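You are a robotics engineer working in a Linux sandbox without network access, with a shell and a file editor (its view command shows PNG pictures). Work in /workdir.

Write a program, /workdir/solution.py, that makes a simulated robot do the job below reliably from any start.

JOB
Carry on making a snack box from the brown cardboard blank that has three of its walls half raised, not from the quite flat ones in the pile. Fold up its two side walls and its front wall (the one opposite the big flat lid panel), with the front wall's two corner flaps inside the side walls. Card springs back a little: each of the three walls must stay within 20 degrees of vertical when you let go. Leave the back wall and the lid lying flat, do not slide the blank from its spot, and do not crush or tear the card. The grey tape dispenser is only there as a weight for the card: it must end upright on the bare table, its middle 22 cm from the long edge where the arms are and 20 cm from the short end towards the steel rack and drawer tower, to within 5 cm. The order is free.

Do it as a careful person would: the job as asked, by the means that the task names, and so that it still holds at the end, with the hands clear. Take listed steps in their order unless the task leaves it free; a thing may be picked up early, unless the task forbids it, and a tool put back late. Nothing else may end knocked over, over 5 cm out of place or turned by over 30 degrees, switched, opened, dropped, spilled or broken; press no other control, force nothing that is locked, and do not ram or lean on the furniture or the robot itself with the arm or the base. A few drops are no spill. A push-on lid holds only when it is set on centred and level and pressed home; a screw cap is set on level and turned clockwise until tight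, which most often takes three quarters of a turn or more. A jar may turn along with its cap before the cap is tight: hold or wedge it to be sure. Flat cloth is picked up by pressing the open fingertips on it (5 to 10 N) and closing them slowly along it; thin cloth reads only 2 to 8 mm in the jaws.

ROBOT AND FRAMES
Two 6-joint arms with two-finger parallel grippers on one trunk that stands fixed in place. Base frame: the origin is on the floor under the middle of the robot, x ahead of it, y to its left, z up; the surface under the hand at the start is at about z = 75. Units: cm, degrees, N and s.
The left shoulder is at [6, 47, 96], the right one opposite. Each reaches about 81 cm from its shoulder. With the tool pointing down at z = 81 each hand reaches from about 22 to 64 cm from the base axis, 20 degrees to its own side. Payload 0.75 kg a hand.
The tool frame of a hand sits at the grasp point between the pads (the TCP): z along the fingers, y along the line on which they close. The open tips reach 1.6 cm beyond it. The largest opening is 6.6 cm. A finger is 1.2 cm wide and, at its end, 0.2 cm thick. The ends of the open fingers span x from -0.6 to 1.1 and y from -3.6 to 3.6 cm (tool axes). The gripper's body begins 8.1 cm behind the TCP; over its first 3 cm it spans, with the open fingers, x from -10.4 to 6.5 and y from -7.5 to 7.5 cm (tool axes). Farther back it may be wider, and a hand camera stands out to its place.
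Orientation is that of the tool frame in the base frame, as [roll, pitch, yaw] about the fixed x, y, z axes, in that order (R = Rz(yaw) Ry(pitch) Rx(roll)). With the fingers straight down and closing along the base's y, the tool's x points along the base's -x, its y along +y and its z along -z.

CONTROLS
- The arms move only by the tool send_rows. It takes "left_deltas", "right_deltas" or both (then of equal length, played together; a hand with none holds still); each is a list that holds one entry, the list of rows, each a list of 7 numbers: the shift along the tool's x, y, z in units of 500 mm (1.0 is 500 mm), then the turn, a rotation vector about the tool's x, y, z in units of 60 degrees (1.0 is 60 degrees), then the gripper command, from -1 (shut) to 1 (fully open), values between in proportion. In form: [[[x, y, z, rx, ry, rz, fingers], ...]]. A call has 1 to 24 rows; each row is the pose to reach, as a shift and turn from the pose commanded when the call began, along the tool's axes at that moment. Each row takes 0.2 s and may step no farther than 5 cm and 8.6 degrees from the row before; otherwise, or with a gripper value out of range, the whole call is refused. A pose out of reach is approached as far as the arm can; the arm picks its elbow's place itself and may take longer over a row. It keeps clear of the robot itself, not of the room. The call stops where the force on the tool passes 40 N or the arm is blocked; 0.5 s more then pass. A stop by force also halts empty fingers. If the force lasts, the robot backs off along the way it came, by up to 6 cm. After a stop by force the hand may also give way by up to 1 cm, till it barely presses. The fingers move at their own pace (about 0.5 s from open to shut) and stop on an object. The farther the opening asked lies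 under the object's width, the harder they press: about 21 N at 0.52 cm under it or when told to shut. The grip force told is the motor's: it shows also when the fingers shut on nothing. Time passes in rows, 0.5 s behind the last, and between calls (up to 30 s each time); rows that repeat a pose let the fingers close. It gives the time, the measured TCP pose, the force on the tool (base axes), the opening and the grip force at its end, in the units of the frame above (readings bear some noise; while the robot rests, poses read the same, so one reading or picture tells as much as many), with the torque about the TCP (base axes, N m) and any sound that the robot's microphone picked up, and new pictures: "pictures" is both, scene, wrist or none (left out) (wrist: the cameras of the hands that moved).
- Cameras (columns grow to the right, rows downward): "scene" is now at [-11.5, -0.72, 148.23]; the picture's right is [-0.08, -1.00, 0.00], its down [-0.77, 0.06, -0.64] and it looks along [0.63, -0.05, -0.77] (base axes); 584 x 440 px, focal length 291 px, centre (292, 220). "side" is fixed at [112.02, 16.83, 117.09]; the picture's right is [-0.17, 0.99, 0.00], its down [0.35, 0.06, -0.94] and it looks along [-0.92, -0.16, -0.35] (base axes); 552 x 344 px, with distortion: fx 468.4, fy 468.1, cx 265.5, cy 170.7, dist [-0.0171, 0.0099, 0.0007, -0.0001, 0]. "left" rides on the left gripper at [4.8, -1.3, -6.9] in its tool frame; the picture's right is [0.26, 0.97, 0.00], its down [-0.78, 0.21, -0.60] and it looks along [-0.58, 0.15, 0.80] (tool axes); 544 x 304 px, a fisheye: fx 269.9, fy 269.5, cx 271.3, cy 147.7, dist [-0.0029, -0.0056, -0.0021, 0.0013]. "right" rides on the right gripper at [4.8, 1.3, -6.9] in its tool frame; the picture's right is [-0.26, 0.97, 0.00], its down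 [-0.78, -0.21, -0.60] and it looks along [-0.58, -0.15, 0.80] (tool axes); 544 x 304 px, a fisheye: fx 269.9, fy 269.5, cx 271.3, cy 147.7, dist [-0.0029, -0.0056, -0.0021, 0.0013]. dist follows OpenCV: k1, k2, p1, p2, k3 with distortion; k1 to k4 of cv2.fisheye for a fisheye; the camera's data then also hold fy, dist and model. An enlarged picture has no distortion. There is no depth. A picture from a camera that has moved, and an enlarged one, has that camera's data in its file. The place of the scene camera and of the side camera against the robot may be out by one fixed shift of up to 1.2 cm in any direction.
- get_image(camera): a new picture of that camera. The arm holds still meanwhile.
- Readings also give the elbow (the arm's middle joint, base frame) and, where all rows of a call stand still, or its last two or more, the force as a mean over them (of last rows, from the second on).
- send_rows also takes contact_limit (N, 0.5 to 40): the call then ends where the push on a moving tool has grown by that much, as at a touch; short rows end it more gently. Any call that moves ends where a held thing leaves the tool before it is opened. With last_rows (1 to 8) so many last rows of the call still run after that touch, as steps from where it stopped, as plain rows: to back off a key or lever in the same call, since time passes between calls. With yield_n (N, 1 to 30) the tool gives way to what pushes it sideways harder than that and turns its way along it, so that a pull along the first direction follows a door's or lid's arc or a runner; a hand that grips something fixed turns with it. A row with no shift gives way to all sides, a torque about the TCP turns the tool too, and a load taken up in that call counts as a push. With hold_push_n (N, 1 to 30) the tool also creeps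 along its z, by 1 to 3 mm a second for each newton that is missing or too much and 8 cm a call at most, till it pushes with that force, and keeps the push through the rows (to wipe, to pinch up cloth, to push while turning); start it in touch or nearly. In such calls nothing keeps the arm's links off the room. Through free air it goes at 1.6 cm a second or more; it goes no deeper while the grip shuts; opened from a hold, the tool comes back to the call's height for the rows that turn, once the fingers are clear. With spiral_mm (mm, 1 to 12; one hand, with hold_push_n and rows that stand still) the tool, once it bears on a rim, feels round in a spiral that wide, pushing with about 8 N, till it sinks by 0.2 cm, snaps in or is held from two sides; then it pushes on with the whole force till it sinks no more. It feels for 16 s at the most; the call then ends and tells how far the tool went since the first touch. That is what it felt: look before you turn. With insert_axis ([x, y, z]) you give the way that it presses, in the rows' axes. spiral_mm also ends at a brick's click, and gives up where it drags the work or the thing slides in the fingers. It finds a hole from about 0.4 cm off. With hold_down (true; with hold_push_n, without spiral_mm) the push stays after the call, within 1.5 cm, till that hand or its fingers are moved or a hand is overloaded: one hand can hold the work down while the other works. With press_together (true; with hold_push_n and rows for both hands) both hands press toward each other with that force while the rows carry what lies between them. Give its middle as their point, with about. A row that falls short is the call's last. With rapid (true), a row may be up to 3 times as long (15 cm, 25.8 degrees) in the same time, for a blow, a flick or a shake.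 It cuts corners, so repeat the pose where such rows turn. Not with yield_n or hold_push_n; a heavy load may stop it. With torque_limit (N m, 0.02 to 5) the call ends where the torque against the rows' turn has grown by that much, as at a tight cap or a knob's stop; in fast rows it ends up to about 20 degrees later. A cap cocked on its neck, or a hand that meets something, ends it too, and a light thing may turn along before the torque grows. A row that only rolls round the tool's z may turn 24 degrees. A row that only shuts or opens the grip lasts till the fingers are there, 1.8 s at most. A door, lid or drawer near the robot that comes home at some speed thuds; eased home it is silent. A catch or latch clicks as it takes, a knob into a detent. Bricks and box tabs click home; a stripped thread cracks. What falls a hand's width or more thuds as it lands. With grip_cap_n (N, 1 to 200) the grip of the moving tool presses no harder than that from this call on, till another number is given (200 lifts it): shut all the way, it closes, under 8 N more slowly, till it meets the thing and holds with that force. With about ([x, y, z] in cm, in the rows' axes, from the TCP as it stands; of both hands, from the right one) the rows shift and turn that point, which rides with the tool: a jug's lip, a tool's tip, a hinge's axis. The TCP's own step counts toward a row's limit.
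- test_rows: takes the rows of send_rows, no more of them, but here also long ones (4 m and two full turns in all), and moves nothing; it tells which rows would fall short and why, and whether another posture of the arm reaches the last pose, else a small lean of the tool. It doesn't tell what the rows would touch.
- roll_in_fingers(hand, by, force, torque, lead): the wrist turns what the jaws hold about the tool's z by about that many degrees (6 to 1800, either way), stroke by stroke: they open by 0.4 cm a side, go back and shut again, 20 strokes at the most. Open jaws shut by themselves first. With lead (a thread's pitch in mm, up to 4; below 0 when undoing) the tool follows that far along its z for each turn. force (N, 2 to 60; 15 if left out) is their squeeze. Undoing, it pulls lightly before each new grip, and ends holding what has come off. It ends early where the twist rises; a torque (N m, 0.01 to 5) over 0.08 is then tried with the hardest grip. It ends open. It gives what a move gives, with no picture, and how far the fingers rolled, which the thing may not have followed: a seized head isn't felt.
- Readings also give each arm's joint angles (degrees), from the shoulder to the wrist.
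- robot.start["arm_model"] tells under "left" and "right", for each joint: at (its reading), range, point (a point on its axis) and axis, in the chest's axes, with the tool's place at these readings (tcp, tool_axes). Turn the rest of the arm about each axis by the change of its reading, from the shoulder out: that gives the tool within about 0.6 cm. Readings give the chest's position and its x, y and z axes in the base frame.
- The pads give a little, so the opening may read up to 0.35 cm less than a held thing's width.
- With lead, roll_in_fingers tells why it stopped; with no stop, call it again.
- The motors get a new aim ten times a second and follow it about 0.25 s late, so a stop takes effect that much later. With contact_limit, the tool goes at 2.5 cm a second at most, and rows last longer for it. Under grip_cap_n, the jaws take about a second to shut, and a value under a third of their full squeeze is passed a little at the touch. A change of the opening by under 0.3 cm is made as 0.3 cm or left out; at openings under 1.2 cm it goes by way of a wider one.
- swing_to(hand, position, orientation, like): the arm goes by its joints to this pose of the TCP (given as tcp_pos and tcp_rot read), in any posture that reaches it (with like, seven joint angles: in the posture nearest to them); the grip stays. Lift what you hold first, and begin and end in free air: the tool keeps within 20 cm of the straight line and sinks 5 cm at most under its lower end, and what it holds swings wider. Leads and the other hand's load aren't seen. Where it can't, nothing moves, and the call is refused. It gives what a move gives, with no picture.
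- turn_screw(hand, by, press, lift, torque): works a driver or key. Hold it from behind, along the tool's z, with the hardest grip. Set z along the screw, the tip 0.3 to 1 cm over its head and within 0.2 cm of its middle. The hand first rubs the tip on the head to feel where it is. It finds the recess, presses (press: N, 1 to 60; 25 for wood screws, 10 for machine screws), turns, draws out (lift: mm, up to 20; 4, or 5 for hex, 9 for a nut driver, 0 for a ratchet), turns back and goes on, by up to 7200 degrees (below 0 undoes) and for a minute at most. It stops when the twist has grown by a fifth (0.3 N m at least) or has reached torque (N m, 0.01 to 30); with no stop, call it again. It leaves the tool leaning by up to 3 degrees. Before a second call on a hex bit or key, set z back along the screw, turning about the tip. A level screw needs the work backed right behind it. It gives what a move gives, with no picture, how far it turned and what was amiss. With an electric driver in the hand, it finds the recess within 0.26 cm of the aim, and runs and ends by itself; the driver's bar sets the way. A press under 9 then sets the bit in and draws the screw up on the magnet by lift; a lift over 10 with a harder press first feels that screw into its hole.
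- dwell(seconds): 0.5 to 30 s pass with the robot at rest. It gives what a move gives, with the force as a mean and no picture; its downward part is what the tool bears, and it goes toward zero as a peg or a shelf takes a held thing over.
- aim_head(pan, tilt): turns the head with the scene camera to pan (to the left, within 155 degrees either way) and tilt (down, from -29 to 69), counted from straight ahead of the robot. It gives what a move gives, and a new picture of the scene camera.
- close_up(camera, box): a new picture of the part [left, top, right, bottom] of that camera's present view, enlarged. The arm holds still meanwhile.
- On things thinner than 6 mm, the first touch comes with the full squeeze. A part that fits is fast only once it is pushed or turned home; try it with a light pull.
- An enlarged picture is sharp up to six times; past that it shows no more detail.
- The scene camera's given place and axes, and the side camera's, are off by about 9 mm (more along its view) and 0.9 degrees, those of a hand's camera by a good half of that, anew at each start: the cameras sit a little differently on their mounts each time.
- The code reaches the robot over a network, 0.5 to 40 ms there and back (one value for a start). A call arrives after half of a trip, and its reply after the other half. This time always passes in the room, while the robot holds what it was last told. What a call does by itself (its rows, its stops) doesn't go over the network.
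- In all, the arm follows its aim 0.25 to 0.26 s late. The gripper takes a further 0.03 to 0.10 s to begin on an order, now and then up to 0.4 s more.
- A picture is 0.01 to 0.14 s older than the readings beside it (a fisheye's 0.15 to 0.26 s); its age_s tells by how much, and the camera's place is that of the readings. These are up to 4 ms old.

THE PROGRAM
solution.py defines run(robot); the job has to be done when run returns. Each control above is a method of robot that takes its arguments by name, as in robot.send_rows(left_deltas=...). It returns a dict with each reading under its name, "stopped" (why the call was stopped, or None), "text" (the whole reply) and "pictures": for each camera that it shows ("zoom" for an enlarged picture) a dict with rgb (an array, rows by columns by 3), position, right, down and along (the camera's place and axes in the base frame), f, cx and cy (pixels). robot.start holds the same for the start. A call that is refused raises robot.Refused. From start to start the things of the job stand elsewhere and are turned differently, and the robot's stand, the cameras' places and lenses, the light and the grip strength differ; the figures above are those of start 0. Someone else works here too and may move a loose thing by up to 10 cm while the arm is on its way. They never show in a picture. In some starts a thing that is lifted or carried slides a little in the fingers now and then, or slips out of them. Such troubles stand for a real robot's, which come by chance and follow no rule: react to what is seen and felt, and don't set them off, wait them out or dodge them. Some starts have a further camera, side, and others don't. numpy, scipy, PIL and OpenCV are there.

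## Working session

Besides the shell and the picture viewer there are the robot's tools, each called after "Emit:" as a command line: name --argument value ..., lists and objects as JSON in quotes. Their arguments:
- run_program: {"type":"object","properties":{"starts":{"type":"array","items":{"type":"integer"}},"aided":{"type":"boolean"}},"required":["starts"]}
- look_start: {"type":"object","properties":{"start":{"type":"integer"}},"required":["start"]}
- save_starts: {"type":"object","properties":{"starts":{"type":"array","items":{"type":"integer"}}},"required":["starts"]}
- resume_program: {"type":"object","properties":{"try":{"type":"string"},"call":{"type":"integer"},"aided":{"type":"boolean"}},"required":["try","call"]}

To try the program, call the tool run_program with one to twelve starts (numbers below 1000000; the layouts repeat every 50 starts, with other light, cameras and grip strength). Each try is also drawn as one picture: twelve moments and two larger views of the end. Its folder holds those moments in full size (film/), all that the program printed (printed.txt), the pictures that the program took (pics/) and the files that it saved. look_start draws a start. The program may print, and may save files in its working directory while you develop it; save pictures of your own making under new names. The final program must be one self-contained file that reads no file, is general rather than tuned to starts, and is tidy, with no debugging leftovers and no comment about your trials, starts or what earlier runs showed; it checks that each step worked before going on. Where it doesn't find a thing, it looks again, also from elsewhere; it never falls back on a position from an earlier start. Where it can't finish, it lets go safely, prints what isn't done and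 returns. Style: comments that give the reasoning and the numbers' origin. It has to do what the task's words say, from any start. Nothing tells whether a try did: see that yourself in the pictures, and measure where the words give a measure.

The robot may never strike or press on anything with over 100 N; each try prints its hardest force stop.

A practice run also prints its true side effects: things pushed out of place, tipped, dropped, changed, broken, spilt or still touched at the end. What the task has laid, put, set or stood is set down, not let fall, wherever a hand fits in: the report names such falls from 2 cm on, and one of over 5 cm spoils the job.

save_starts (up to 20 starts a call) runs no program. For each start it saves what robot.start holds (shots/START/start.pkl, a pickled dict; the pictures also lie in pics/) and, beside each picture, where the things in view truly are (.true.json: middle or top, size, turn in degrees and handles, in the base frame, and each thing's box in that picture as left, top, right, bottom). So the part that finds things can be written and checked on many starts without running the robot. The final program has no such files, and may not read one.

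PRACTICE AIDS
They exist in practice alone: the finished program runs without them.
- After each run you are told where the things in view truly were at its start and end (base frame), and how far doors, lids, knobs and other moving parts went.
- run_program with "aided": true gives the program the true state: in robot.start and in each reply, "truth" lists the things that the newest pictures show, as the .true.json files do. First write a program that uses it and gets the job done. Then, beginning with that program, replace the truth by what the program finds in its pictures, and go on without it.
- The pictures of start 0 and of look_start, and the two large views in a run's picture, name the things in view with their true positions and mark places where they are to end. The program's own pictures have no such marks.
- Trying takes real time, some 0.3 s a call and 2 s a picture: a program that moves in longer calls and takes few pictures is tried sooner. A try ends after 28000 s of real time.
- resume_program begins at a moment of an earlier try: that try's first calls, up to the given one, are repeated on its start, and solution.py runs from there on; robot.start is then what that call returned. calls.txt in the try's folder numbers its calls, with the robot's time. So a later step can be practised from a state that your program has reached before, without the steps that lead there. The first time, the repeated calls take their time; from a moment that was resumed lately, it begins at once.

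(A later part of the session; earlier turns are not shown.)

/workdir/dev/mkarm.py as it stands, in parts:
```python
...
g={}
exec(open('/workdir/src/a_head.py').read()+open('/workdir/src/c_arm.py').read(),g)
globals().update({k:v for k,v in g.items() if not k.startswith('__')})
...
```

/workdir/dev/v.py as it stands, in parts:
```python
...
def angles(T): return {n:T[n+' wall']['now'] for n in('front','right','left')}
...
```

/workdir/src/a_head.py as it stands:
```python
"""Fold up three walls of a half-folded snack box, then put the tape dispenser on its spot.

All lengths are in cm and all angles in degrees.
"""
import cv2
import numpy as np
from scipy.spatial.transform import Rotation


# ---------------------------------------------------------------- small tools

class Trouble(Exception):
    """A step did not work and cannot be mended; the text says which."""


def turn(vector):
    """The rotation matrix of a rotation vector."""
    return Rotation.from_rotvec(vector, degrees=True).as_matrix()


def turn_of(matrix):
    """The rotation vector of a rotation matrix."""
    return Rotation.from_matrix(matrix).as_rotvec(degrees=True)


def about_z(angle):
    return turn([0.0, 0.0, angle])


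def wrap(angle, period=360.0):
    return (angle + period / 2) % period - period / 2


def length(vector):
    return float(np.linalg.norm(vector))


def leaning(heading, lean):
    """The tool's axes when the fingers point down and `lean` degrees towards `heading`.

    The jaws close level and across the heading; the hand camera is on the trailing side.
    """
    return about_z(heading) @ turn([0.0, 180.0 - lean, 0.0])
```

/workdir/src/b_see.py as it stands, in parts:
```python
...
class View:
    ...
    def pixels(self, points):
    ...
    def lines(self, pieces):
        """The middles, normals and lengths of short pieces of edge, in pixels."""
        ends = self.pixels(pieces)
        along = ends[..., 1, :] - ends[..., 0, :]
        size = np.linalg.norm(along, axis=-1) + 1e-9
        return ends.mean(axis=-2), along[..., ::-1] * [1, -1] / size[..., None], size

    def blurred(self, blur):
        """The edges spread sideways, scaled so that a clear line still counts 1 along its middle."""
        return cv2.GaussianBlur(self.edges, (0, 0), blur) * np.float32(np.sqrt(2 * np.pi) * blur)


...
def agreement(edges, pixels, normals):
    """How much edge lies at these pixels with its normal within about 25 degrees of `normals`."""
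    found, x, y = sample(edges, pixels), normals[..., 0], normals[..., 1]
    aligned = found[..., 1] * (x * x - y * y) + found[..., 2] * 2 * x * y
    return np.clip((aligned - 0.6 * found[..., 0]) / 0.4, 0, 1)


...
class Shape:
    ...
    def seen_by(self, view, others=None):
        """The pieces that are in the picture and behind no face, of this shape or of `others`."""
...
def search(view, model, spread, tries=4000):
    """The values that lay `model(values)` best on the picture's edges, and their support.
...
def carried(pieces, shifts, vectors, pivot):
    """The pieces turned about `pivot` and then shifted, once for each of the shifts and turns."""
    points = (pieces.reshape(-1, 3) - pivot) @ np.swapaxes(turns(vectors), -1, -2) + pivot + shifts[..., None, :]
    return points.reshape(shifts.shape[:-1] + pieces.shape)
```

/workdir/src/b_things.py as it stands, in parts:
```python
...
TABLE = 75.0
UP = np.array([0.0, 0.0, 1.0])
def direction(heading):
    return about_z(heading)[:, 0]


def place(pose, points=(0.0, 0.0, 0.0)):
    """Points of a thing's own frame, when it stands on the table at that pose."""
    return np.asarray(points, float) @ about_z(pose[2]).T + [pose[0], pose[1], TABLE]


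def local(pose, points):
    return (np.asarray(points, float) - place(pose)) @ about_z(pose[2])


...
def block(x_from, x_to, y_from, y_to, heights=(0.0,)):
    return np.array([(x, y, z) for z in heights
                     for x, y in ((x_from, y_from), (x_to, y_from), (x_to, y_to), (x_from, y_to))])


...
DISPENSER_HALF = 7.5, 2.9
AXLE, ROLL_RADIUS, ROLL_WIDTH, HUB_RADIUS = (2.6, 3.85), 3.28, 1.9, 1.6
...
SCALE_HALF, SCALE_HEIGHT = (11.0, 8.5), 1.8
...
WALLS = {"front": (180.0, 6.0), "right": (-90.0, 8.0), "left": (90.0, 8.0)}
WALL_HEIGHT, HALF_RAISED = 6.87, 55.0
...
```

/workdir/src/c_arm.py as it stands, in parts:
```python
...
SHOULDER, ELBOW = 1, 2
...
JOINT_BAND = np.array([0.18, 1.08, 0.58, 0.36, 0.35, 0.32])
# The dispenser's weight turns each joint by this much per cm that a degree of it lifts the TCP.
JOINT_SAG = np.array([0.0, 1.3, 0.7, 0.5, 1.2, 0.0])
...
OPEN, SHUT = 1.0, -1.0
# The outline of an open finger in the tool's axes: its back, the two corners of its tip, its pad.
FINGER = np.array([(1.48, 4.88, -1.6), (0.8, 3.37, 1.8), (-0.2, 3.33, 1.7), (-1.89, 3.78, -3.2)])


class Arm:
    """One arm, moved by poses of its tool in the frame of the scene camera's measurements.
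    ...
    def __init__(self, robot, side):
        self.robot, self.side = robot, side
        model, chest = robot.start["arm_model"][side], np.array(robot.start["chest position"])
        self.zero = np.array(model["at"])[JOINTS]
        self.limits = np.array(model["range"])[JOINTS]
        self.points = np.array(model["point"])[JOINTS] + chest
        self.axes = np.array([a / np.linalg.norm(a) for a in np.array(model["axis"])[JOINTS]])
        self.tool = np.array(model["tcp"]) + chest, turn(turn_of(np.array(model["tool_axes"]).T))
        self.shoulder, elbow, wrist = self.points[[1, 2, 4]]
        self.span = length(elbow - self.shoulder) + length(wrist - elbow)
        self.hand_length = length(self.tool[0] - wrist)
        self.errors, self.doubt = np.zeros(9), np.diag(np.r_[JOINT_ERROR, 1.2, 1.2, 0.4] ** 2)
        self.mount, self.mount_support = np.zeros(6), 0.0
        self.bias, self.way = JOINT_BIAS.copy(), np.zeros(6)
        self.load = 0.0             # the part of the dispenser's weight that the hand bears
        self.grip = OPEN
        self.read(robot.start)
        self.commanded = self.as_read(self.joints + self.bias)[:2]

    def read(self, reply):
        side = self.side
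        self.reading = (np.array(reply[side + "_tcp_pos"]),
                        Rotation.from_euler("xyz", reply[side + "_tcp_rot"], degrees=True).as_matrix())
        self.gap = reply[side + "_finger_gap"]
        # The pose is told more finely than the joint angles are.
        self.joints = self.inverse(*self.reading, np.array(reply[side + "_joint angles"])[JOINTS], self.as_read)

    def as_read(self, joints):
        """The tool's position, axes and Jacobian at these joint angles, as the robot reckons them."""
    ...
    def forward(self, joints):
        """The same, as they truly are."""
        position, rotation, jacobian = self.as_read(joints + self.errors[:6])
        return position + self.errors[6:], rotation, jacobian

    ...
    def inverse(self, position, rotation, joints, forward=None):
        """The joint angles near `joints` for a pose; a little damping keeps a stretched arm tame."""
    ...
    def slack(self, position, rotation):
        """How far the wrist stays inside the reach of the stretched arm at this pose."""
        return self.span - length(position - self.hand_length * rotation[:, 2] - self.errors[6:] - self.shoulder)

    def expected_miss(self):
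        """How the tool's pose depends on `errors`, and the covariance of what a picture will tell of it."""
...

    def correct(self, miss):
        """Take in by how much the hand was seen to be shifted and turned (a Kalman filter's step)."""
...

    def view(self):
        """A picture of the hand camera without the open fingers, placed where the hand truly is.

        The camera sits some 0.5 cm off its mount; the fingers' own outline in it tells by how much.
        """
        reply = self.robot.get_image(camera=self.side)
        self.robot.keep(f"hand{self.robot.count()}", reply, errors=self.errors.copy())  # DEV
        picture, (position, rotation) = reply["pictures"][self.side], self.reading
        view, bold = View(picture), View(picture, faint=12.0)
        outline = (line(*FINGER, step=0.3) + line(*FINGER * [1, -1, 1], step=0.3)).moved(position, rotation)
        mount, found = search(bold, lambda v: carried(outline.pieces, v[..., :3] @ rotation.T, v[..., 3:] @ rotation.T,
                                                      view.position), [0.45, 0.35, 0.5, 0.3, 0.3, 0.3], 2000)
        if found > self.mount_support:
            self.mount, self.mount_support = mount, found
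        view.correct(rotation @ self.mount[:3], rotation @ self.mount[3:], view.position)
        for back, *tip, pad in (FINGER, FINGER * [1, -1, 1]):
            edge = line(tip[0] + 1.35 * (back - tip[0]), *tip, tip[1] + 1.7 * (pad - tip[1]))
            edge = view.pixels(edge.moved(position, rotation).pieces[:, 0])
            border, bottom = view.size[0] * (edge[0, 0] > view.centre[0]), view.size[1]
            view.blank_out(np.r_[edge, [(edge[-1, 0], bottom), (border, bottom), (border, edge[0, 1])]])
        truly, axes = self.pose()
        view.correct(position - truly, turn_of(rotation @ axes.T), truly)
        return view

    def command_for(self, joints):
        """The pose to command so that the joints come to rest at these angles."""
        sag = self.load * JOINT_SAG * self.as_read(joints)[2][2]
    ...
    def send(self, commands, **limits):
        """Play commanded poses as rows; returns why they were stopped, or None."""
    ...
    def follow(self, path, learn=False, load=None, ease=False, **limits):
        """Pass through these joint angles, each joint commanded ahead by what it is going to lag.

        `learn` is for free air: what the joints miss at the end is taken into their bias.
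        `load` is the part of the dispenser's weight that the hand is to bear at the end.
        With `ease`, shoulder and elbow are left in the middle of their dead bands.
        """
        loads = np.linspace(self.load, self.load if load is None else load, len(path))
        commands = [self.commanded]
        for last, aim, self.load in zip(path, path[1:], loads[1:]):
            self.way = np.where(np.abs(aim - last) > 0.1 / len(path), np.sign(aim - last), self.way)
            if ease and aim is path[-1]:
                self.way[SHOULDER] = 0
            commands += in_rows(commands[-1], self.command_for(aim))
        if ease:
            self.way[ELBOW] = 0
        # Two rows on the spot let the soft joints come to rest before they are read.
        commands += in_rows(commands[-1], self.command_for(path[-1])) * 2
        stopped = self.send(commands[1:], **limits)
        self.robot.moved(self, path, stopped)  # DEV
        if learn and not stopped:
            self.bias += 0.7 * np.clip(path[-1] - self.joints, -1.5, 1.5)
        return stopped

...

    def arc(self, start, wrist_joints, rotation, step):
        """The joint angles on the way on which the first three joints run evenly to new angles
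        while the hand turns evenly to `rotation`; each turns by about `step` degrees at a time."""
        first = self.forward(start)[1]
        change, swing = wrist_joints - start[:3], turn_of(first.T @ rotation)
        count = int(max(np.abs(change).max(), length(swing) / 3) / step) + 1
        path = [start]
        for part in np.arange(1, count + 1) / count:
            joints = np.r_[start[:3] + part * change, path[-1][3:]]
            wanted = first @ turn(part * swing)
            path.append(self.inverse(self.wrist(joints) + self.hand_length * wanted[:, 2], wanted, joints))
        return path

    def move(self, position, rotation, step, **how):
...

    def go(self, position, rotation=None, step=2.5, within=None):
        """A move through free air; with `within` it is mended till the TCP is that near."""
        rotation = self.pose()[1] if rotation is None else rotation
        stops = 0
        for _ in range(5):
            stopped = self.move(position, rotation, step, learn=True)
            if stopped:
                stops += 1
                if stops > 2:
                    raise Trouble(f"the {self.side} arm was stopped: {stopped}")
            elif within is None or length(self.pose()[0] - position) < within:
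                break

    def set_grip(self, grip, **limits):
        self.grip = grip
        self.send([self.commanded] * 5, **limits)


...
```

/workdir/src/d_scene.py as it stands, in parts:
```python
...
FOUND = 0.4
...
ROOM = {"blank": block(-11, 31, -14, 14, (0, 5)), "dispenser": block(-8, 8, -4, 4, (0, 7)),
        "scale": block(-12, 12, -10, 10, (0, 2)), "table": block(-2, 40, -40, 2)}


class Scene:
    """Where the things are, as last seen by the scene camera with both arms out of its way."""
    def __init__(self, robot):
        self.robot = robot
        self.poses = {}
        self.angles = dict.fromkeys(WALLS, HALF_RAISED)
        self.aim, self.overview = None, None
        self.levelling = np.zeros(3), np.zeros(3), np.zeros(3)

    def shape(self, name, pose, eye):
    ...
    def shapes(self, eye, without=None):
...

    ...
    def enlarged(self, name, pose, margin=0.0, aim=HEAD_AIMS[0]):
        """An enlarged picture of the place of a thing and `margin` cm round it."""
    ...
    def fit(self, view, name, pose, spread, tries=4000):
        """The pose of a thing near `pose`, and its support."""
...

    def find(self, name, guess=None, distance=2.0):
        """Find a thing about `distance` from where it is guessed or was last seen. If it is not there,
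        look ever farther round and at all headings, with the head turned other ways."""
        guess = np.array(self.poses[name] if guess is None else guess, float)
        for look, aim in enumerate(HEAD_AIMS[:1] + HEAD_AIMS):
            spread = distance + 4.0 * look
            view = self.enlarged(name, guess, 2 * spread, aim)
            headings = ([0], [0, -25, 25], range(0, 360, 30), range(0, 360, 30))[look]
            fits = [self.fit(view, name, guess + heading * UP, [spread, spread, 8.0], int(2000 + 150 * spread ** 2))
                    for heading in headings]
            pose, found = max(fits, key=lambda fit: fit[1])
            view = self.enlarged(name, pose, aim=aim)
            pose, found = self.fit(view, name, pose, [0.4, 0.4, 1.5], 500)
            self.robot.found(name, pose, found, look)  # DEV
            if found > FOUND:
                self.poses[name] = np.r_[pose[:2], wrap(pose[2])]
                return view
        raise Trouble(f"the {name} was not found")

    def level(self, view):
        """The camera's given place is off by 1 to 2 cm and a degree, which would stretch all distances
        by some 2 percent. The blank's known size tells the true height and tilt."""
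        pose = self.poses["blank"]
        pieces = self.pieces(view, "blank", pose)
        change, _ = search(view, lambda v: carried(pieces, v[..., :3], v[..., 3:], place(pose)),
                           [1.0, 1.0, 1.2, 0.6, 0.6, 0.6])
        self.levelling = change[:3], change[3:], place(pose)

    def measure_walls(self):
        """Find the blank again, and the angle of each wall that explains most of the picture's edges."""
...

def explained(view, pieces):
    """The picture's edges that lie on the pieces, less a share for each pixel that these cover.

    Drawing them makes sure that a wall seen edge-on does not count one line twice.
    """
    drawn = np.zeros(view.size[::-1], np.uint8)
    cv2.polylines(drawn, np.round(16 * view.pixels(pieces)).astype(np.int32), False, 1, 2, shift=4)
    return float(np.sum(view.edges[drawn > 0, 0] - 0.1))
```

```bash
cd /workdir; python3 - <<'E'
import re
p='src/d_scene.py'; s=open(p).read()
s=s.replace('''            view = self.enlarged(name, pose, aim=aim)
            pose, found = self.fit(view, name, pose, [0.4, 0.4, 1.5], 500)
''','''            view = self.enlarged(name, pose, aim=aim)
            if not self.poses:
                self.level(view, name, pose)
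            pose, found = self.fit(view, name, pose, [0.4, 0.4, 1.5], 500)
''')
s=s.replace('''                return view
        raise Trouble''','''                return view
            if not self.poses:
                self.levelling = NO_LEVELLING
        raise Trouble''')
s=s.replace('''    def level(self, view):
        """The camera's given place is off by 1 to 2 cm and a degree, which would stretch all distances
        by some 2 percent. The blank's known size tells the true height and tilt."""
        pose = self.poses["blank"]
        pieces = self.pieces(view, "blank", pose)
        change, _ = search(view, lambda v: carried(pieces, v[..., :3], v[..., 3:], place(pose)),
                           [1.0, 1.0, 1.2, 0.6, 0.6, 0.6])
        self.levelling = change[:3], change[3:], place(pose)
''','''    def level(self, view, name, pose):
        """The camera's given place is off by 1 to 2 cm and a degree, which would stretch all distances
        by some 2 percent. The known size of the first thing found tells the true height and tilt."""
        pieces = self.pieces(view, name, pose)
        if len(pieces):
            change, _ = search(view, lambda v: carried(pieces, v[..., :3], v[..., 3:], place(pose)),
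                               [1.0, 1.0, 1.2, 0.6, 0.6, 0.6], 6000)
            self.levelling = change[:3], change[3:], place(pose)
            view.correct(*self.levelling)
''')
s=s.replace("        self.levelling = np.zeros(3), np.zeros(3), np.zeros(3)\n","        self.levelling = NO_LEVELLING\n")
s=s.replace('''"table": block(-2, 40, -40, 2)}
''','''"table": block(-2, 40, -40, 2)}
NO_LEVELLING = np.zeros(3), np.zeros(3), np.zeros(3)
''')
s=s[:s.index('def explained')]+'''def explained(view, pieces):
    """The length of the picture's edges that lie on the pieces, less that of the pieces with no edge.

    Drawing them makes sure that a wall seen edge-on does not count one line twice. The pieces with
    no edge tell a wall from its shadow, whose border looks like a top edge but has no ends.
    """
    drawn = np.zeros(view.size[::-1], np.uint8)
    cv2.polylines(drawn, np.round(16 * view.pixels(pieces)).astype(np.int32), False, 1, 2, shift=4)
    middles, normals, sizes = view.lines(pieces)
    bare = np.clip(1 - 2 * agreement(view.blurred(1.2), middles, normals), 0, 1)
    return float(np.sum(view.edges[drawn > 0, 0] - 0.1) - 0.75 * np.sum(sizes * bare))
'''
open(p,'w').write(s)

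p='src/c_arm.py'; s=open(p).read()
s=s.replace('''        self.commanded = self.as_read(self.joints + self.bias)[:2]
''','''        self.aim = self.joints      # where the joints were last meant to come to rest
        self.commanded = self.as_read(self.joints + self.bias)[:2]
''')
s=s.replace('''        self.robot.moved(self, path, stopped)  # DEV
''','''        self.aim = self.joints if stopped else path[-1]
        self.robot.moved(self, path, stopped)  # DEV
''')
s=s.replace('''    def arc(self, start, wrist_joints, rotation, step):''','''    def arc(self, wrist_joints, rotation, step):''')
s=s.replace('''        first = self.forward(start)[1]
''','''        start, first = self.aim, self.forward(self.aim)[1]
''')
s=s.replace('''    def set_grip(self, grip, **limits):
        self.grip = grip
        self.send([self.commanded] * 5, **limits)
''','''    def push(self, position, inward, step):
        """Push something along `inward` till the readings show the TCP at `position`.

        The soft joints give way to the push, so what is missing is added, never all of it at once.
        """
        aim, rotation = position, self.forward(self.aim)[1]
        for _ in range(5):
            stopped = self.move(aim, rotation, step)
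            short = (position - self.pose()[0]) @ inward
            if stopped or short < 0.1:
                break
            aim = aim + 0.7 * min(short, 1.0) * inward

    def set_grip(self, grip):
        self.grip = grip
        self.send([self.commanded] * 5)

    def heading_to(self, point):
        """The heading of the stretched-out arm when it points at that place."""
        x, y = (point - self.shoulder)[:2]
        return np.degrees(np.arctan2(y, x))

    def park(self):
        """Straight up till the fingers are over all things, then aside, out of the scene camera's way."""
        position, rotation = self.pose()
        if position[2] < TABLE + 13:
            position[2] = TABLE + 15
            position[:2] += max(4 - self.slack(position, rotation), 0) * -direction(self.heading_to(position))[:2]
            self.go(position, rotation, step=1.5)
        self.grip = OPEN
        self.go(np.array([30.0, 38.0 * np.sign(self.shoulder[1]), TABLE + 25]), leaning(0, 0), step=3.5)
''')
s=s.replace('''        rotation = self.pose()[1] if rotation is None else rotation
        stops = 0''','''        rotation = self.forward(self.aim)[1] if rotation is None else rotation
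        stops = 0''')
open(p,'w').write(s)
E
cat > src/e_job.py <<'E'


# ---------------------------------------------------------------- fingers on things

def touching(point, outward, rotation, top):
    """The TCP's place when the shut fingers touch an upright face that ends at the height `top`.

    They touch it above `point`, and their lowest corner is at that point's height.
    """
    edges = np.r_[np.linspace(FINGER[1], FINGER[0], 15), np.linspace(FINGER[2], FINGER[3], 15)] - [0, HALF_OPENING, 0]
    edges = np.r_[edges, edges * [1, -1, 1]] @ rotation.T
    lowest = edges[:, 2].min()
    beside = edges[edges[:, 2] - lowest <= top - point[2]]
    return point - np.r_[beside[np.argmin(beside @ outward), :2], lowest]


def pushing_axes(arm, point, inward, swerve, leans):
    """The tool's axes for a push: headed up to `swerve` off `inward` towards the way that the arm points,
    and with the least of the leans that leaves the arm 6 cm short of stretched."""
    heading = inward + np.clip(wrap(arm.heading_to(point) - inward), -swerve, swerve)
    rotations = [leaning(heading, lean) for lean in leans]
    return next((r for r in rotations if arm.slack(point - r @ TIP, r) >= 6), rotations[-1])


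def roll_hold(end, lean, radius):
    """The TCP and the tool's axes, in the dispenser's frame, for pinching the faces of the tape roll.

    The body is nearly as wide as the open jaws, so it is the roll that is taken, on the tower's side,
    where the centre of weight is. The fingers come from the tower's end (0) or from the roll's (180),
    and keep `radius` away from the axle: with their tips, or with their backs.
    """
    rotation = leaning(end, lean)
    nearest, angle = (TIP, 40.0) if end == 0 else (FINGER[1] * [1, 0, 1], lean + 15.0)
    point = np.array([AXLE[0], 0, AXLE[1]]) + turn([0, angle, 0]) @ [-radius, 0, 0]
    return point - rotation @ nearest, rotation


def holding(hold, pose):
    """The TCP and the tool's axes of a hand that has that hold on a thing at that pose."""
    return place(pose, hold[0]), about_z(pose[2]) @ hold[1]


def held_pose(hold, position, rotation):
    """The pose of the thing that a hand at this place has that hold on."""
    axes = rotation @ hold[1].T
    return np.r_[(position - axes @ hold[0])[:2], turn_of(axes)[2]]


def clearance(one, other):
    """The gap between two rectangles, each a pose and half sizes, square to the side that shows it widest."""
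    gaps = []
    for (pose, half), (other_pose, (x, y)) in ((one, other), (other, one)):
        corners = local(pose, place(other_pose, block(-x, x, -y, y)))[:, :2]
        gaps += [*(corners.min(axis=0) - half), *(-corners.max(axis=0) - half)]
    return max(gaps)


# ---------------------------------------------------------------- the job

# The dispenser's spot, from the table's corner. The scale can only keep it nearer to the long edge,
# never farther, so it is aimed half a centimetre beyond the 22 cm.
SPOT = 22.5, -20.0, 0.0
# Both the dispenser's distance from its spot and the scale's from its place must stay under 5 cm.
NEAR_ENOUGH, SCALE_MOVE = 4.4, 3.9
SCALE_GAP = 0.5
# A wall must stay above 70 degrees. It may sink by 3 when the next is folded, and by 3 more when
# the weight comes off.
FOLDED, UPRIGHT = 79.0, 71.0
SLIDE_LOAD = 0.4


class Job:
    """The steps of the job, each with its own check."""

    def __init__(self, robot):
        self.scene = Scene(robot)
        self.poses = self.scene.poses
        self.left, self.right = Arm(robot, "left"), Arm(robot, "right")
        self.pinch_radius = HUB_RADIUS + 0.5

    def do(self):
        self.left.park()
        self.right.park()
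        self.find_box()
        # The front wall is first, so that the side walls close over its flaps. The dispenser stays
        # on the blank meanwhile and keeps it from sliding.
        for name in ("front", "right", "left"):
            self.fold(name)
        self.find_spot()
        self.make_room()
        self.move_dispenser()
        self.scene.measure_walls()
        low = [name for name, angle in self.scene.angles.items() if angle < UPRIGHT]
        if low:
            raise Trouble(f"these walls have sunk again: {', '.join(low)}")

    def find_box(self):
        """The blank is sought ahead of the robot, where both arms reach, and the dispenser on it."""
        self.scene.find("blank", [50.0, -8.0, 0.0], distance=6.0)
        blank = self.poses["blank"]
        self.scene.find("dispenser", np.r_[place(blank, [5, 0, 0])[:2], blank[2]], distance=3.0)
        self.scene.measure_walls()

    def find_spot(self):
        """The table's corner is sought near the left arm's foot, and the scale about the spot."""
        self.scene.find("table", np.r_[self.left.shoulder[:2] + [20, -10], 0.0], distance=6.0)
        self.scene.find("scale", np.r_[self.spot()[:2] + 6, 0.0], distance=6.0)

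    def sight(self, arm, name, position, rotation):
        """Bring the open hand to this pose and find out there where it truly is; else from farther back."""
        back = -direction(arm.heading_to(position))
        for shift in (0.0, 4.0):
            arm.go(position + shift * (UP + back), rotation)
            if self.scene.sight(arm, name):
                return True
        return False

    # ------------------------------------------------------------ the walls

    def fold(self, name):
        """Push a wall upright till it stays up. Each new push goes 0.2 cm (2 degrees) farther."""
        arm, farther = self.left if name == "left" else self.right, 0.0
        for _ in range(5):
            if self.scene.angles[name] >= FOLDED:
                return
            if self.push_wall(arm, name, farther):
                farther += 0.2
            arm.park()
            self.scene.measure_walls()
            self.scene.find("dispenser", distance=0.7)
        if self.scene.angles[name] < UPRIGHT:
            raise Trouble(f"the {name} wall does not stay up")

    def push_wall(self, arm, name, farther):
        """The shut fingers start under the wall's overhang and end upright over its hinge, 5 cm up.

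        That is as far as the front wall goes: a degree more, and its flaps stand on the base.
        """
        pose, (heading, hinge) = self.poses["blank"], WALLS[name]
        outward = direction(pose[2] + heading)
        point = place(pose) + (hinge + 0.1 - farther) * outward + 5.1 * UP
        rotation = pushing_axes(arm, point, pose[2] + heading + 180, 28.0, range(25, 55, 5))
        end = touching(point, outward, rotation, TABLE + WALL_HEIGHT)
        start = end + 6.5 * outward - 1.5 * UP
        if not self.sight(arm, "blank", start + 8 * UP, rotation):
            return False
        arm.grip = SHUT
        arm.go(start + 4 * UP, rotation, step=1.0)
        arm.go(start, step=1.0, within=0.3)
        arm.go(end + 0.2 * (start - end), step=0.7)
        arm.push(end, -outward, 0.3)
        self.scene.robot.state("pushed " + name, arm, end)  # DEV
        arm.go(end + 3 * outward, step=1.0)
        return True

    # ------------------------------------------------------------ room for the dispenser

    def spot(self):
        return place(self.poses["table"], SPOT)

    def beside_scale(self):
        """The side of the scale along which the dispenser comes nearest to its spot, as the heading
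        in which that side faces and the scale's half sizes across and along it; and how near that is."""
        pose, sides = self.poses["scale"], []
        for quarter in range(4):
            heading, (across, along) = pose[2] + 90 * quarter, np.roll(SCALE_HALF, quarter)
            off = across + SCALE_GAP + DISPENSER_HALF[1] - direction(heading) @ (self.spot() - place(pose))
            sides.append((max(off, 0.0), off, heading, across, along))
        off, _, *side = min(sides)
        return side, off

    def make_room(self):
        """Where the scale covers the spot, nudge it till it is as far from its place as the dispenser
        will be from the spot. The dispenser gains about 1.4 cm for each that the scale's middle goes."""
        change = np.zeros(3)
        for _ in range(5):
            side, off = self.beside_scale()
            moved = length(change[:2])
            distance = min((off - moved) / 2.4, SCALE_MOVE - moved)
            if off < 3.0 or distance < 0.2:
                return
            before = self.poses["scale"]
            pushed = self.push_scale(*side, 0.85 * distance, max(1 - abs(change[2]) / 20, 0))
            self.left.park()
            self.scene.find("scale", distance=2.5)
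            if pushed:
                change += self.poses["scale"] - before

    def push_scale(self, heading, across, along, distance, turning):
        """Push low on the scale's side, well under its button, till its middle has gone `distance`.

        A push near the corner by the spot also turns the scale, which frees more of the spot. A plate
        of its size that is pushed d cm off its middle turns by d / 95 radians for each cm of the middle.
        """
        arm, middle = self.left, place(self.poses["scale"])
        outward, sideways = direction(heading), direction(heading + 90)
        lever = turning * (along - 3.2) * np.sign(sideways @ (self.spot() - middle))
        point = middle + across * outward + lever * sideways + 0.9 * UP
        rotation = pushing_axes(arm, point, heading + 180, 90.0, range(20, 50, 5))
        touch = touching(point, outward, rotation, TABLE + SCALE_HEIGHT)
        start, end = touch + 2 * outward, touch - distance * (1 + lever ** 2 / 95) * outward
        if not self.sight(arm, "scale", start + 11 * UP - 6 * direction(arm.heading_to(start)), rotation):
            return False
        arm.grip = SHUT
        arm.go(start + 8 * UP, rotation, step=1.5)
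        arm.go(start + 3 * UP, step=1.5)
        arm.go(start, step=0.7, within=0.2)
        arm.push(end, -outward, 0.3)
        self.scene.robot.state("pushed scale %.1f" % distance, arm, end)  # DEV
        arm.go(end + 1.5 * outward, step=1.0)
        return True

    # ------------------------------------------------------------ the dispenser

    def room(self, pose):
        """The least gap between the dispenser at that pose and the box, its flat parts and the scale.
        The table's long edge counts too: the dispenser's middle is to stay 4 cm inside it."""
        blank = self.poses["blank"]
        flat = np.r_[place(blank, [18, 0, 0])[:2], blank[2]]
        others = (blank, (7.3, 9.2)), (flat, (12.0, 13.7)), (self.poses["scale"], SCALE_HALF)
        return min(*(clearance((pose, DISPENSER_HALF), other) for other in others),
                   local(self.poses["table"], place(pose))[0] - 4.0)

    def move_dispenser(self):
        """Only the right arm reaches the dispenser in the box, and only the left one reaches the spot.

        So the right one lifts it out and the left one slides it on. Each leg ends with a new look,
        which also deals with a miss, a slip, or someone's having moved it.
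        """
        for _ in range(8):
            pose = self.poses["dispenser"]
            if length(pose[:2] - self.spot()[:2]) < NEAR_ENOUGH:
                return
            in_box = local(self.poses["blank"], place(pose))[1] < 8.0 and self.room(pose) < 0
            arm, leg = (self.right, self.lift_out) if in_box else (self.left, self.slide_to_spot)
            expected = leg(arm)
            arm.park()
            self.scene.find("dispenser", expected, distance=3.0)
            self.scene.find("scale", distance=1.0)
        raise Trouble("the dispenser is not on its spot")

    def hold_for(self, arm, poses, slack):
        """The hold that suits the arm at the first pose, leaning no more than it takes to keep that
        slack at all of them: a stretched arm feels its joints' friction as a force and stops."""
        end = 0 if abs(wrap(poses[0][2] - arm.heading_to(place(poses[0])))) < 90 else 180
        holds = [roll_hold(end, lean, self.pinch_radius) for lean in range(20, 65, 5)]
        return next((h for h in holds if min(arm.slack(*holding(h, p)) for p in poses) >= slack), holds[-1])

    def take(self, arm, hold):
        """Pinch the roll. Returns the hold as it has come out, or None."""
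        pose = self.poses["dispenser"]
        position, rotation = holding(hold, pose)
        behind = -np.cross(rotation[:, 1], UP)
        if not self.sight(arm, "dispenser", position + 6 * behind + 7 * UP, rotation):
            return None
        arm.go(position + 5 * UP, step=1.5)
        arm.go(position + 2.5 * UP, step=0.7)
        if not self.scene.sight(arm, "dispenser"):
            return None
        arm.go(position, rotation, step=0.5, within=0.2)
        arm.set_grip(SHUT)
        self.scene.robot.state("shut", arm, position)  # DEV
        if abs(arm.gap - ROLL_WIDTH) < 0.15:
            position, rotation = arm.pose()
            return local(pose, position) * [1, 0, 1], about_z(-pose[2]) @ rotation
        # A wider gap is the hub, a narrower one the air over the roll.
        self.pinch_radius += 0.3 * np.sign(arm.gap - ROLL_WIDTH)
        arm.set_grip(OPEN)
        return None

    def lift_out(self, arm):
        """Lift the dispenser over the walls and put it down before the box; returns where it should be.

        At this reach the shoulder is too weak for it. So the elbow alone lifts and lowers it, and the
        waist alone swings it, while the hand turns it to the heading that suits the left arm.
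        """
        pose = self.poses["dispenser"]
        hold = self.take(arm, self.hold_for(arm, [pose], 8.0))
        if hold is None:
            return pose
        start, rotation = arm.aim, arm.pose()[1]
        turned = about_z(self.poses["blank"][2] + 90) @ hold[1]

        def wrist(waist, elbow):
            return arm.wrist(start + [waist, 0, elbow, 0, 0, 0])

        def landing(waist):
            return held_pose(hold, wrist(waist, 0) + arm.hand_length * turned[:, 2], turned)

        swing = max(np.arange(0, 60, 0.5), key=lambda waist: self.room(landing(waist)))
        lift = next(e for e in np.arange(0, -45, -0.2) if wrist(0, e)[2] > wrist(0, 0)[2] + WALL_HEIGHT + 2.8)
        # The elbow also takes the hand outwards; the waist keeps that along the side walls.
        across = direction(self.poses["blank"][2] + 90)
        steer = min(np.arange(-8, 8, 0.1), key=lambda waist: abs((wrist(waist, lift) - wrist(0, 0)) @ across))
        arm.way[[SHOULDER, ELBOW]] = 0, -1
        stages = [(2 * steer / -lift, -2.0, rotation, 0.5, {"load": 1.0}), (steer, lift, rotation, 1.0, {"ease": True}),
                  (swing, lift, turned, 1.2, {}), (swing, -3.0, turned, 1.0, {}), (swing, 0.3, turned, 0.5, {})]
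        for waist, elbow, axes, step, how in stages:
            for _ in range(3):
                stopped = arm.follow(arm.arc(start[:3] + [waist, 0, elbow], axes, step), **how)
                if not stopped or arm.gap < ROLL_WIDTH - 0.4:
                    break
            self.scene.robot.state("stage", arm)  # DEV
            if arm.gap < ROLL_WIDTH - 0.4:      # it has slipped out
                arm.load = 0.0
                arm.set_grip(OPEN)
                return held_pose(hold, *arm.pose())
        return self.put_down(arm, hold)

    def put_down(self, arm, hold):
        """Leave the weight to the table, let go, and rise clear; returns where the dispenser should be."""
        arm.follow([arm.aim] * 5, load=0.0)
        pose = held_pose(hold, *arm.pose())
        self.scene.robot.state("down", arm)  # DEV
        arm.set_grip(OPEN)
        arm.follow(arm.arc(arm.aim[:3] - [0, 4, 4], arm.forward(arm.aim)[1], 1.0))
        return pose

    def way_between(self, start, end):
        """Poses from `start` to `end` by the one of many turning points that best keeps 2 cm of room."""
        def by_way_of(point, count):
            return np.r_[np.linspace(start, point, count), np.linspace(point, end, count)[1:]]

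        def cost(point):
            tight = sum(max(2.0 - self.room(pose), 0) ** 2 for pose in by_way_of(point, 7))
            return tight + 0.1 * (length((point - start)[:2]) + length((end - point)[:2]))

        points = (start + end) / 2 + [4.0, 4.0, 20.0] * np.random.default_rng(0).normal(size=(150, 3))
        return by_way_of(min([(start + end) / 2, *points], key=cost), 14)

    def slide_to_spot(self, arm):
        """Slide the dispenser to its spot, or as near as the scale lets it; returns where it should be."""
        pose, ((heading, _, _), off) = self.poses["dispenser"], self.beside_scale()
        outward, target = direction(heading), self.spot() + off * direction(heading)
        # Of the two ways round, take the one that leaves the hand headed along the arm, as at the start.
        turned = pose[2] + wrap(arm.heading_to(target) - arm.heading_to(place(pose)))
        facing = pose[2] - wrap(pose[2] - arm.heading_to(place(pose)), 180) + turned - pose[2]
        target = np.r_[target[:2], facing + wrap(heading + 90 - facing, 180)]
        way = self.way_between(pose, target + 1.5 * outward)
        hold = self.take(arm, self.hold_for(arm, [*way, target], 14.0))
        if hold is None:
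            return pose

        def slide(poses):
            path = [arm.aim]
            for next_pose in poses:
                path.append(arm.inverse(*holding(hold, next_pose), path[-1]))
            stopped = arm.follow(path)
            self.scene.robot.state("slid %s" % held_pose(hold, *arm.pose()), arm)  # DEV
            return not stopped and arm.gap > ROLL_WIDTH - 0.4

        arm.follow([arm.aim] * 4, load=SLIDE_LOAD)
        aim, sliding = way[-1], slide(way[1:])
        # The table's friction holds the soft arm back, so the last part goes by the readings.
        for _ in range(6):
            miss = target - held_pose(hold, *arm.pose())
            miss[2] = wrap(miss[2])
            if not sliding or (miss @ outward > -0.15 and length(miss[:2]) < 0.8):
                break
            aim, sliding = aim + 0.8 * miss, slide(np.linspace(aim, aim + 0.8 * miss, 6)[1:])
        arm.aim = arm.joints
        self.scene.robot.state("target %s" % target, arm)  # DEV
        return self.put_down(arm, hold)


def run(robot):
    robot = Rec(robot)  # DEV
    job = Job(robot)
    robot.job = job  # DEV
    try:
        job.do()
        print("Done.")
    except (Trouble, robot.Refused) as trouble:
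        print("Not done:", trouble)
        for arm in (job.left, job.right):
            arm.park()
    robot.end()  # DEV
E
python3 - <<'E'
p='/workdir/src/c_arm.py'; s=open(p).read()
s=s.replace('''(-1.89, 3.78, -3.2)])
''','''(-1.89, 3.78, -3.2)])
HALF_OPENING, TIP = 3.3, np.array([0.3, 0.0, 1.75])
''')
open(p,'w').write(s)
E
cat > dev/aid.py <<'E'
import pickle,time
np.set_printoptions(suppress=True,precision=2,linewidth=250)
class Rec:
    """dev wrapper: keeps truth, prints errors, saves pictures"""
    def __init__(s,r): s._r=r; s.start=r.start; s.Refused=r.Refused; s.last=r.start; s.truth={}; s.note(r.start); s.n=0; s.calls=0; s.first=dict(s.truth); s.stops=0; s.ref=None; s.worst=0
    def note(s,rep):
        for t in rep.get('truth') or []: s.truth[t['name']]=t
    def __getattr__(s,n):
        f=getattr(s._r,n)
        def g(**kw):
            rep=f(**kw); s.note(rep); s.calls+=1
            if 'left_tcp_pos' in rep: s.last=rep
            return rep
        return g
    def count(s): return '%03d'%s.calls
    def keep(s,name,rep,**extra):
        pickle.dump({'reply':rep,'last':{k:v for k,v in s.last.items() if k not in('pictures','truth')},'truth':dict(s.truth),**extra},open(name+'.pkl','wb')); return rep
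    def tp(s,name,T=None):
        n={'blank':'half-folded box','dispenser':'tape dispenser','scale':'kitchen scale'}.get(name); T=T or s.truth
        if n not in T: return None
        t=T[n]; return np.array([t['centre'][0],t['centre'][1],wrap(t['yaw']+{'half-folded box':180,'kitchen scale':90}.get(n,0))])
    def conv(s,pose):
        """true pose -> scene frame"""
        b,t=s.ref; return np.r_[place(b,local(t,place(pose)))[:2],pose[2]-t[2]+b[2]]
    def found(s,name,pose,found,look):
        t=s.tp(name); o=''
        if name=='blank' and t is not None and s.ref is None and found>FOUND: s.ref=pose.copy(),t; s.first=dict(s.truth); o=f'offset {pose-t}'
        elif t is not None and s.ref: e=pose-s.conv(t); e[2]=wrap(e[2]); o=f'err {e}'
        elif name=='table' and s.ref: o=f'err {place(pose,SPOT)[:2]-place(s.ref[0],[-3,26,0])[:2]}'
        print(f'[{s.calls}] found {name} look{look} {found:.2f} {pose} {o}')
    def sighted(s,arm,name,miss,found,there,view,shapes):
        print(f'[{s.calls}] sight {arm.side} {name} miss {miss} sup {found:.2f} {there:.2f} mount {arm.mount_support:.2f} sd {np.sqrt(np.diag(arm.expected_miss()[1]))[:3]}')
        im=view.rgb.copy(); pc=shapes.pieces[shapes.seen_by(view)]
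        for p in view.pixels(pc.mean(axis=1)): cv2.circle(im,tuple(np.round(p*16).astype(int)),14,(0,0,255),-1,cv2.LINE_AA,4)
        cv2.imwrite(f'sight{s.count()}.jpg',im[...,::-1])
    def moved(s,arm,path,stopped):
        f=length(s.last[arm.side+'_force'])
        if stopped: s.stops+=1; print(f'[{s.calls}] STOP {arm.side} {stopped[:110]} at {arm.pose()[0]} slack {arm.slack(*arm.pose()):.1f} F {f:.0f}')
    def things(s):
        T=s.truth
        o=[f"{k}={T[n]['now']}" for k,n in [('F','front wall'),('R','right wall'),('L','left wall')] if n in T]
        o+=[f"{k}={T[n]['centre']},{T[n]['yaw']},{T[n]['tilt']}".replace(', ',',') for k,n in [('box','half-folded box'),('disp','tape dispenser'),('scale','kitchen scale')] if n in T]
        return ' '.join(o)
    def state(s,tag,arm,aim=None):
        p,R=arm.pose()
        print(f'[{s.calls}] {tag}',p if aim is None else f'miss {p-aim}','lean %.0f slack %.1f F %.0f gap %.2f'%(np.degrees(np.arccos(-R[2,2])),arm.slack(p,R),length(s.last[arm.side+'_force']),arm.gap),s.things())
    def end(s):
        o=f'END t={s.last["time_s"]:.0f} calls {s.calls} stops {s.stops} seen {list(s.job.scene.angles.values())} '+s.things()
        if s.ref:
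            B=s.ref[1]; d=s.tp('scale')-s.tp('scale',s.first)
            o+=' goal %.2f scale %.2f/%.0f box %.2f'%(length(s.tp('dispenser')[:2]-B[:2]-[-3,26]),length(d[:2]),d[2],length((s.tp('blank')-B)[:2]))
        print(o)
E
cat > build.sh <<'E'
#!/bin/bash
# build.sh dev|final [extra]
cd /workdir
F="src/a_head.py src/b_see.py src/b_things.py src/c_arm.py src/d_scene.py src/e_job.py"
if [ "$1" = dev ]; then cat $F dev/aid.py $2 > solution.py
else cat $F | grep -v '# DEV$' > solution.py; fi
python3 -c "import ast;ast.parse(open('solution.py').read())" && wc -l solution.py
E
chmod +x build.sh; ./build.sh dev
```

```text
1189 solution.py
```

Emit:
run_program --starts '[25]' --aided true

```text
start 25: the program ran to its end; ended at 314 s after 189 calls; force stops 0; side effects: none; picture: runs/018_start25/film.png
truly, at the start (base frame, cm): left wall middle [48.0, -0.1, 77.7], turned to 54.7 degrees (shut 90.0, open 0.0); right wall middle [48.0, -19.9, 77.7], turned to 55.1 degrees (shut 90.0, open 0.0); front wall middle [40.0, -10.0, 77.9], turned to 55.2 degrees (shut 90.0, open 0.0); tape dispenser middle [54.0, -10.0, 78.7], turned 0.0 degrees; packing table's front top [38.0, 2.0, 75.0], turned -90.0 degrees; kitchen scale tare button middle [39.7, 14.5, 76.9], slid to -0.0 (shut 0.0, open 0.2); front left corner flap middle [42.4, -2.2, 79.6], turned to 90.0 degrees (shut 90.0, open 0.0); front right corner flap middle [42.4, -17.8, 79.6], turned to 90.0 degrees (shut 90.0, open 0.0); front right locking tongue middle [44.5, -20.5, 78.7], turned to -0.0 degrees (shut 25.0, open 0.0); front left locking tongue middle [44.5, 0.5, 78.6], turned to -0.0 degrees (shut 25.0, open 0.0); back right locking tongue middle [51.5, -20.5, 78.7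], turned to -0.0 degrees (shut 25.0, open 0.0); back left locking tongue middle [51.5, 0.5, 78.6], turned to -0.0 degrees (shut 25.0, open 0.0); kitchen scale middle [48.3, 20.0, 75.9], turned -90.0 degrees; back right corner flap middle [57.3, -20.5, 75.1], turned to 0.8 degrees (shut 90.0, open 0.0); half-folded box middle [48.0, -10.0, 75.0], turned 180.0 degrees; back left corner flap middle [57.3, 0.5, 75.0], turned to 0.0 degrees (shut 90.0, open 0.0)
truly, at the end (base frame, cm): left wall middle [48.0, -1.4, 78.3], turned to 78.6 degrees (shut 90.0, open 0.0); right wall middle [48.0, -18.6, 78.3], turned to 80.3 degrees (shut 90.0, open 0.0); front wall middle [41.6, -10.0, 78.5], turned to 83.0 degrees (shut 90.0, open 0.0); tape dispenser middle [44.2, 12.3, 78.6], turned 166.0 degrees; packing table's front top [38.0, 2.0, 75.0], turned -90.0 degrees; kitchen scale tare button middle [39.6, 20.2, 76.9], slid to -0.0 (shut 0.0, open 0.2); front right locking tongue middle [44.5, -18.8, 79.4], turned to -0.0 degrees (shut 25.0, open 0.0); kitchen scale middle [49.3, 23.3, 75.9], turned -105.0 degrees; front right corner flap middle [44.5, -17.8, 78.9], turned to 90.0 degrees (shut 90.0, open 0.0); back right locking tongue middle [51.5, -18.8, 79.4], turned to -0.0 degrees (shut 25.0, open 0.0); back right corner flap middle [57.3, -20.5, 75.1], turned to 0.6 degrees (shut 90.0, open 0.0); half-folded box middle [48.0, -10.0, 75.1], turned 180.0 degrees
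truly, parts that move: left wall turns from 90 (shut) to 0 (open) degrees: 54.7 at the start, 54.6 to 87.7 on the way, 78.6 at the end; right wall turns from 90 (shut) to 0 (open) degrees: 55.1 at the start, 55.1 to 89.5 on the way, 80.3 at the end; front wall turns from 90 (shut) to 0 (open) degrees: 55.2 at the start, 55.2 to 91.3 on the way, 83 at the end; kitchen scale tare button slides from 0 (shut) to 2 (open) mm: -0 at the start, -0 to -0 on the way, -0 at the end; front left corner flap turns from 90 (shut) to 0 (open) degrees: 90 at the start, 90 to 90 on the way, 90 at the end; front right corner flap turns from 90 (shut) to 0 (open) degrees: 90 at the start, 90 to 90 on the way, 90 at the end; front right locking tongue turns from 25 (shut) to 0 (open) degrees: -0 at the start, -0 to -0 on the way, -0 at the end; front left locking tongue turns from 25 (shut) to 0 (open) degrees: -0 at the start, -0 to -0 on the way, -0 at the end
[ 0.01  0.03 -0.06]
[154] found scale look0 0.68 [ 48.58  24.39 -13.79] err [-0.13 -0.07  0.3 ]
[156] sight left dispenser miss [-0.69  0.69 -0.18 -0.49 -1.19  0.12] sup 0.48 0.59 mount 0.70 sd [0.21 0.23 0.19]
[159] sight left dispenser miss [ 1.02 -0.16 -0.33 -0.74  0.08 -1.27] sup 0.38 0.22 mount 0.70 sd [0.21 0.2  0.19]
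[163] found dispenser look0 0.66 [34.05  6.19 91.73] err [ 0.05  0.07 -0.18]
[165] found scale look0 0.69 [ 48.56  24.4  -13.72] err [-0.15 -0.06  0.37]
[167] sight left dispenser miss [ 0.42 -0.41 -0.09 -0.46  0.02 -0.24] sup 0.60 0.66 mount 0.70 sd [0.21 0.2  0.2 ]
[170] sight left dispenser miss [ 0.06 -0.09 -0.01  0.05  0.34 -0.15] sup 0.55 0.61 mount 0.70 sd [0.21 0.2  0.2 ]
[172] shut miss [-0.01  0.1  -0.13] lean 20 slack 17.4 F 8 gap 1.87 F=83.0 R=80.3 L=78.6 box=[48.0,-10.0,75.1],180.0,0 disp=[34.3,5.2,78.6],91.0,0 scale=[49.3,23.3,75.9],-105.0,0
[175] slid [ 43.15  11.4  165.48] [42.34 11.64 81.92] lean 20 slack 15.8 F 17 gap 1.87 F=83.0 R=80.3 L=78.6 box=[48.0,-10.0,75.1],180.0,0 disp=[43.8,10.4,78.6],164.0,0 scale=[49.3,23.3,75.9],-105.0,0
[176] slid [ 43.48  12.77 165.73] [42.65 13.09 81.96] lean 21 slack 16.8 F 22 gap 1.87 F=83.0 R=80.3 L=78.6 box=[48.0,-10.0,75.1],180.0,0 disp=[44.1,11.8,78.6],165.0,1 scale=[49.3,23.3,75.9],-105.0,0
[177] slid [ 43.56  13.12 166.5 ] [42.7  13.45 81.96] lean 21 slack 17.1 F 22 gap 1.87 F=83.0 R=80.3 L=78.6 box=[48.0,-10.0,75.1],180.0,0 disp=[44.2,12.1,78.6],166.0,1 scale=[49.3,23.3,75.9],-105.0,0
[178] slid [ 43.52  13.28 166.19] [42.7  13.6  81.96] lean 21 slack 17.1 F 21 gap 1.87 F=83.0 R=80.3 L=78.6 box=[48.0,-10.0,75.1],180.0,0 disp=[44.2,12.3,78.6],165.0,1 scale=[49.3,23.3,75.9],-105.0,0
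[178] target [ 43.6   13.36 166.28] [42.7  13.6  81.96] lean 21 slack 17.1 F 21 gap 1.87 F=83.0 R=80.3 L=78.6 box=[48.0,-10.0,75.1],180.0,0 disp=[44.2,12.3,78.6],165.0,1 scale=[49.3,23.3,75.9],-105.0,0
[179] down [42.71 13.59 81.93] lean 21 slack 17.3 F 7 gap 1.89 F=83.0 R=80.3 L=78.6 box=[48.0,-10.0,75.1],180.0,0 disp=[44.2,12.3,78.6],166.0,1 scale=[49.3,23.3,75.9],-105.0,0
[185] found dispenser look0 0.58 [ 43.73  13.34 166.49] err [-0.06 -0.04 -0.42]
[187] found scale look0 0.71 [ 48.59  24.45 -13.64] err [-0.12 -0.02  0.45]
[189] found blank look0 0.67 [47.88 -8.87  0.93] err [-0.06 -0.02  0.02]
Done.
END t=312 calls 189 stops 0 seen [83.0, 81.0, 79.0] F=83.0 R=80.3 L=78.6 box=[48.0,-10.0,75.1],180.0,0 disp=[44.2,12.3,78.6],166.0,0 scale=[49.3,23.3,75.9],-105.0,0 goal 3.79 scale 3.45/-15 box 0.00
```

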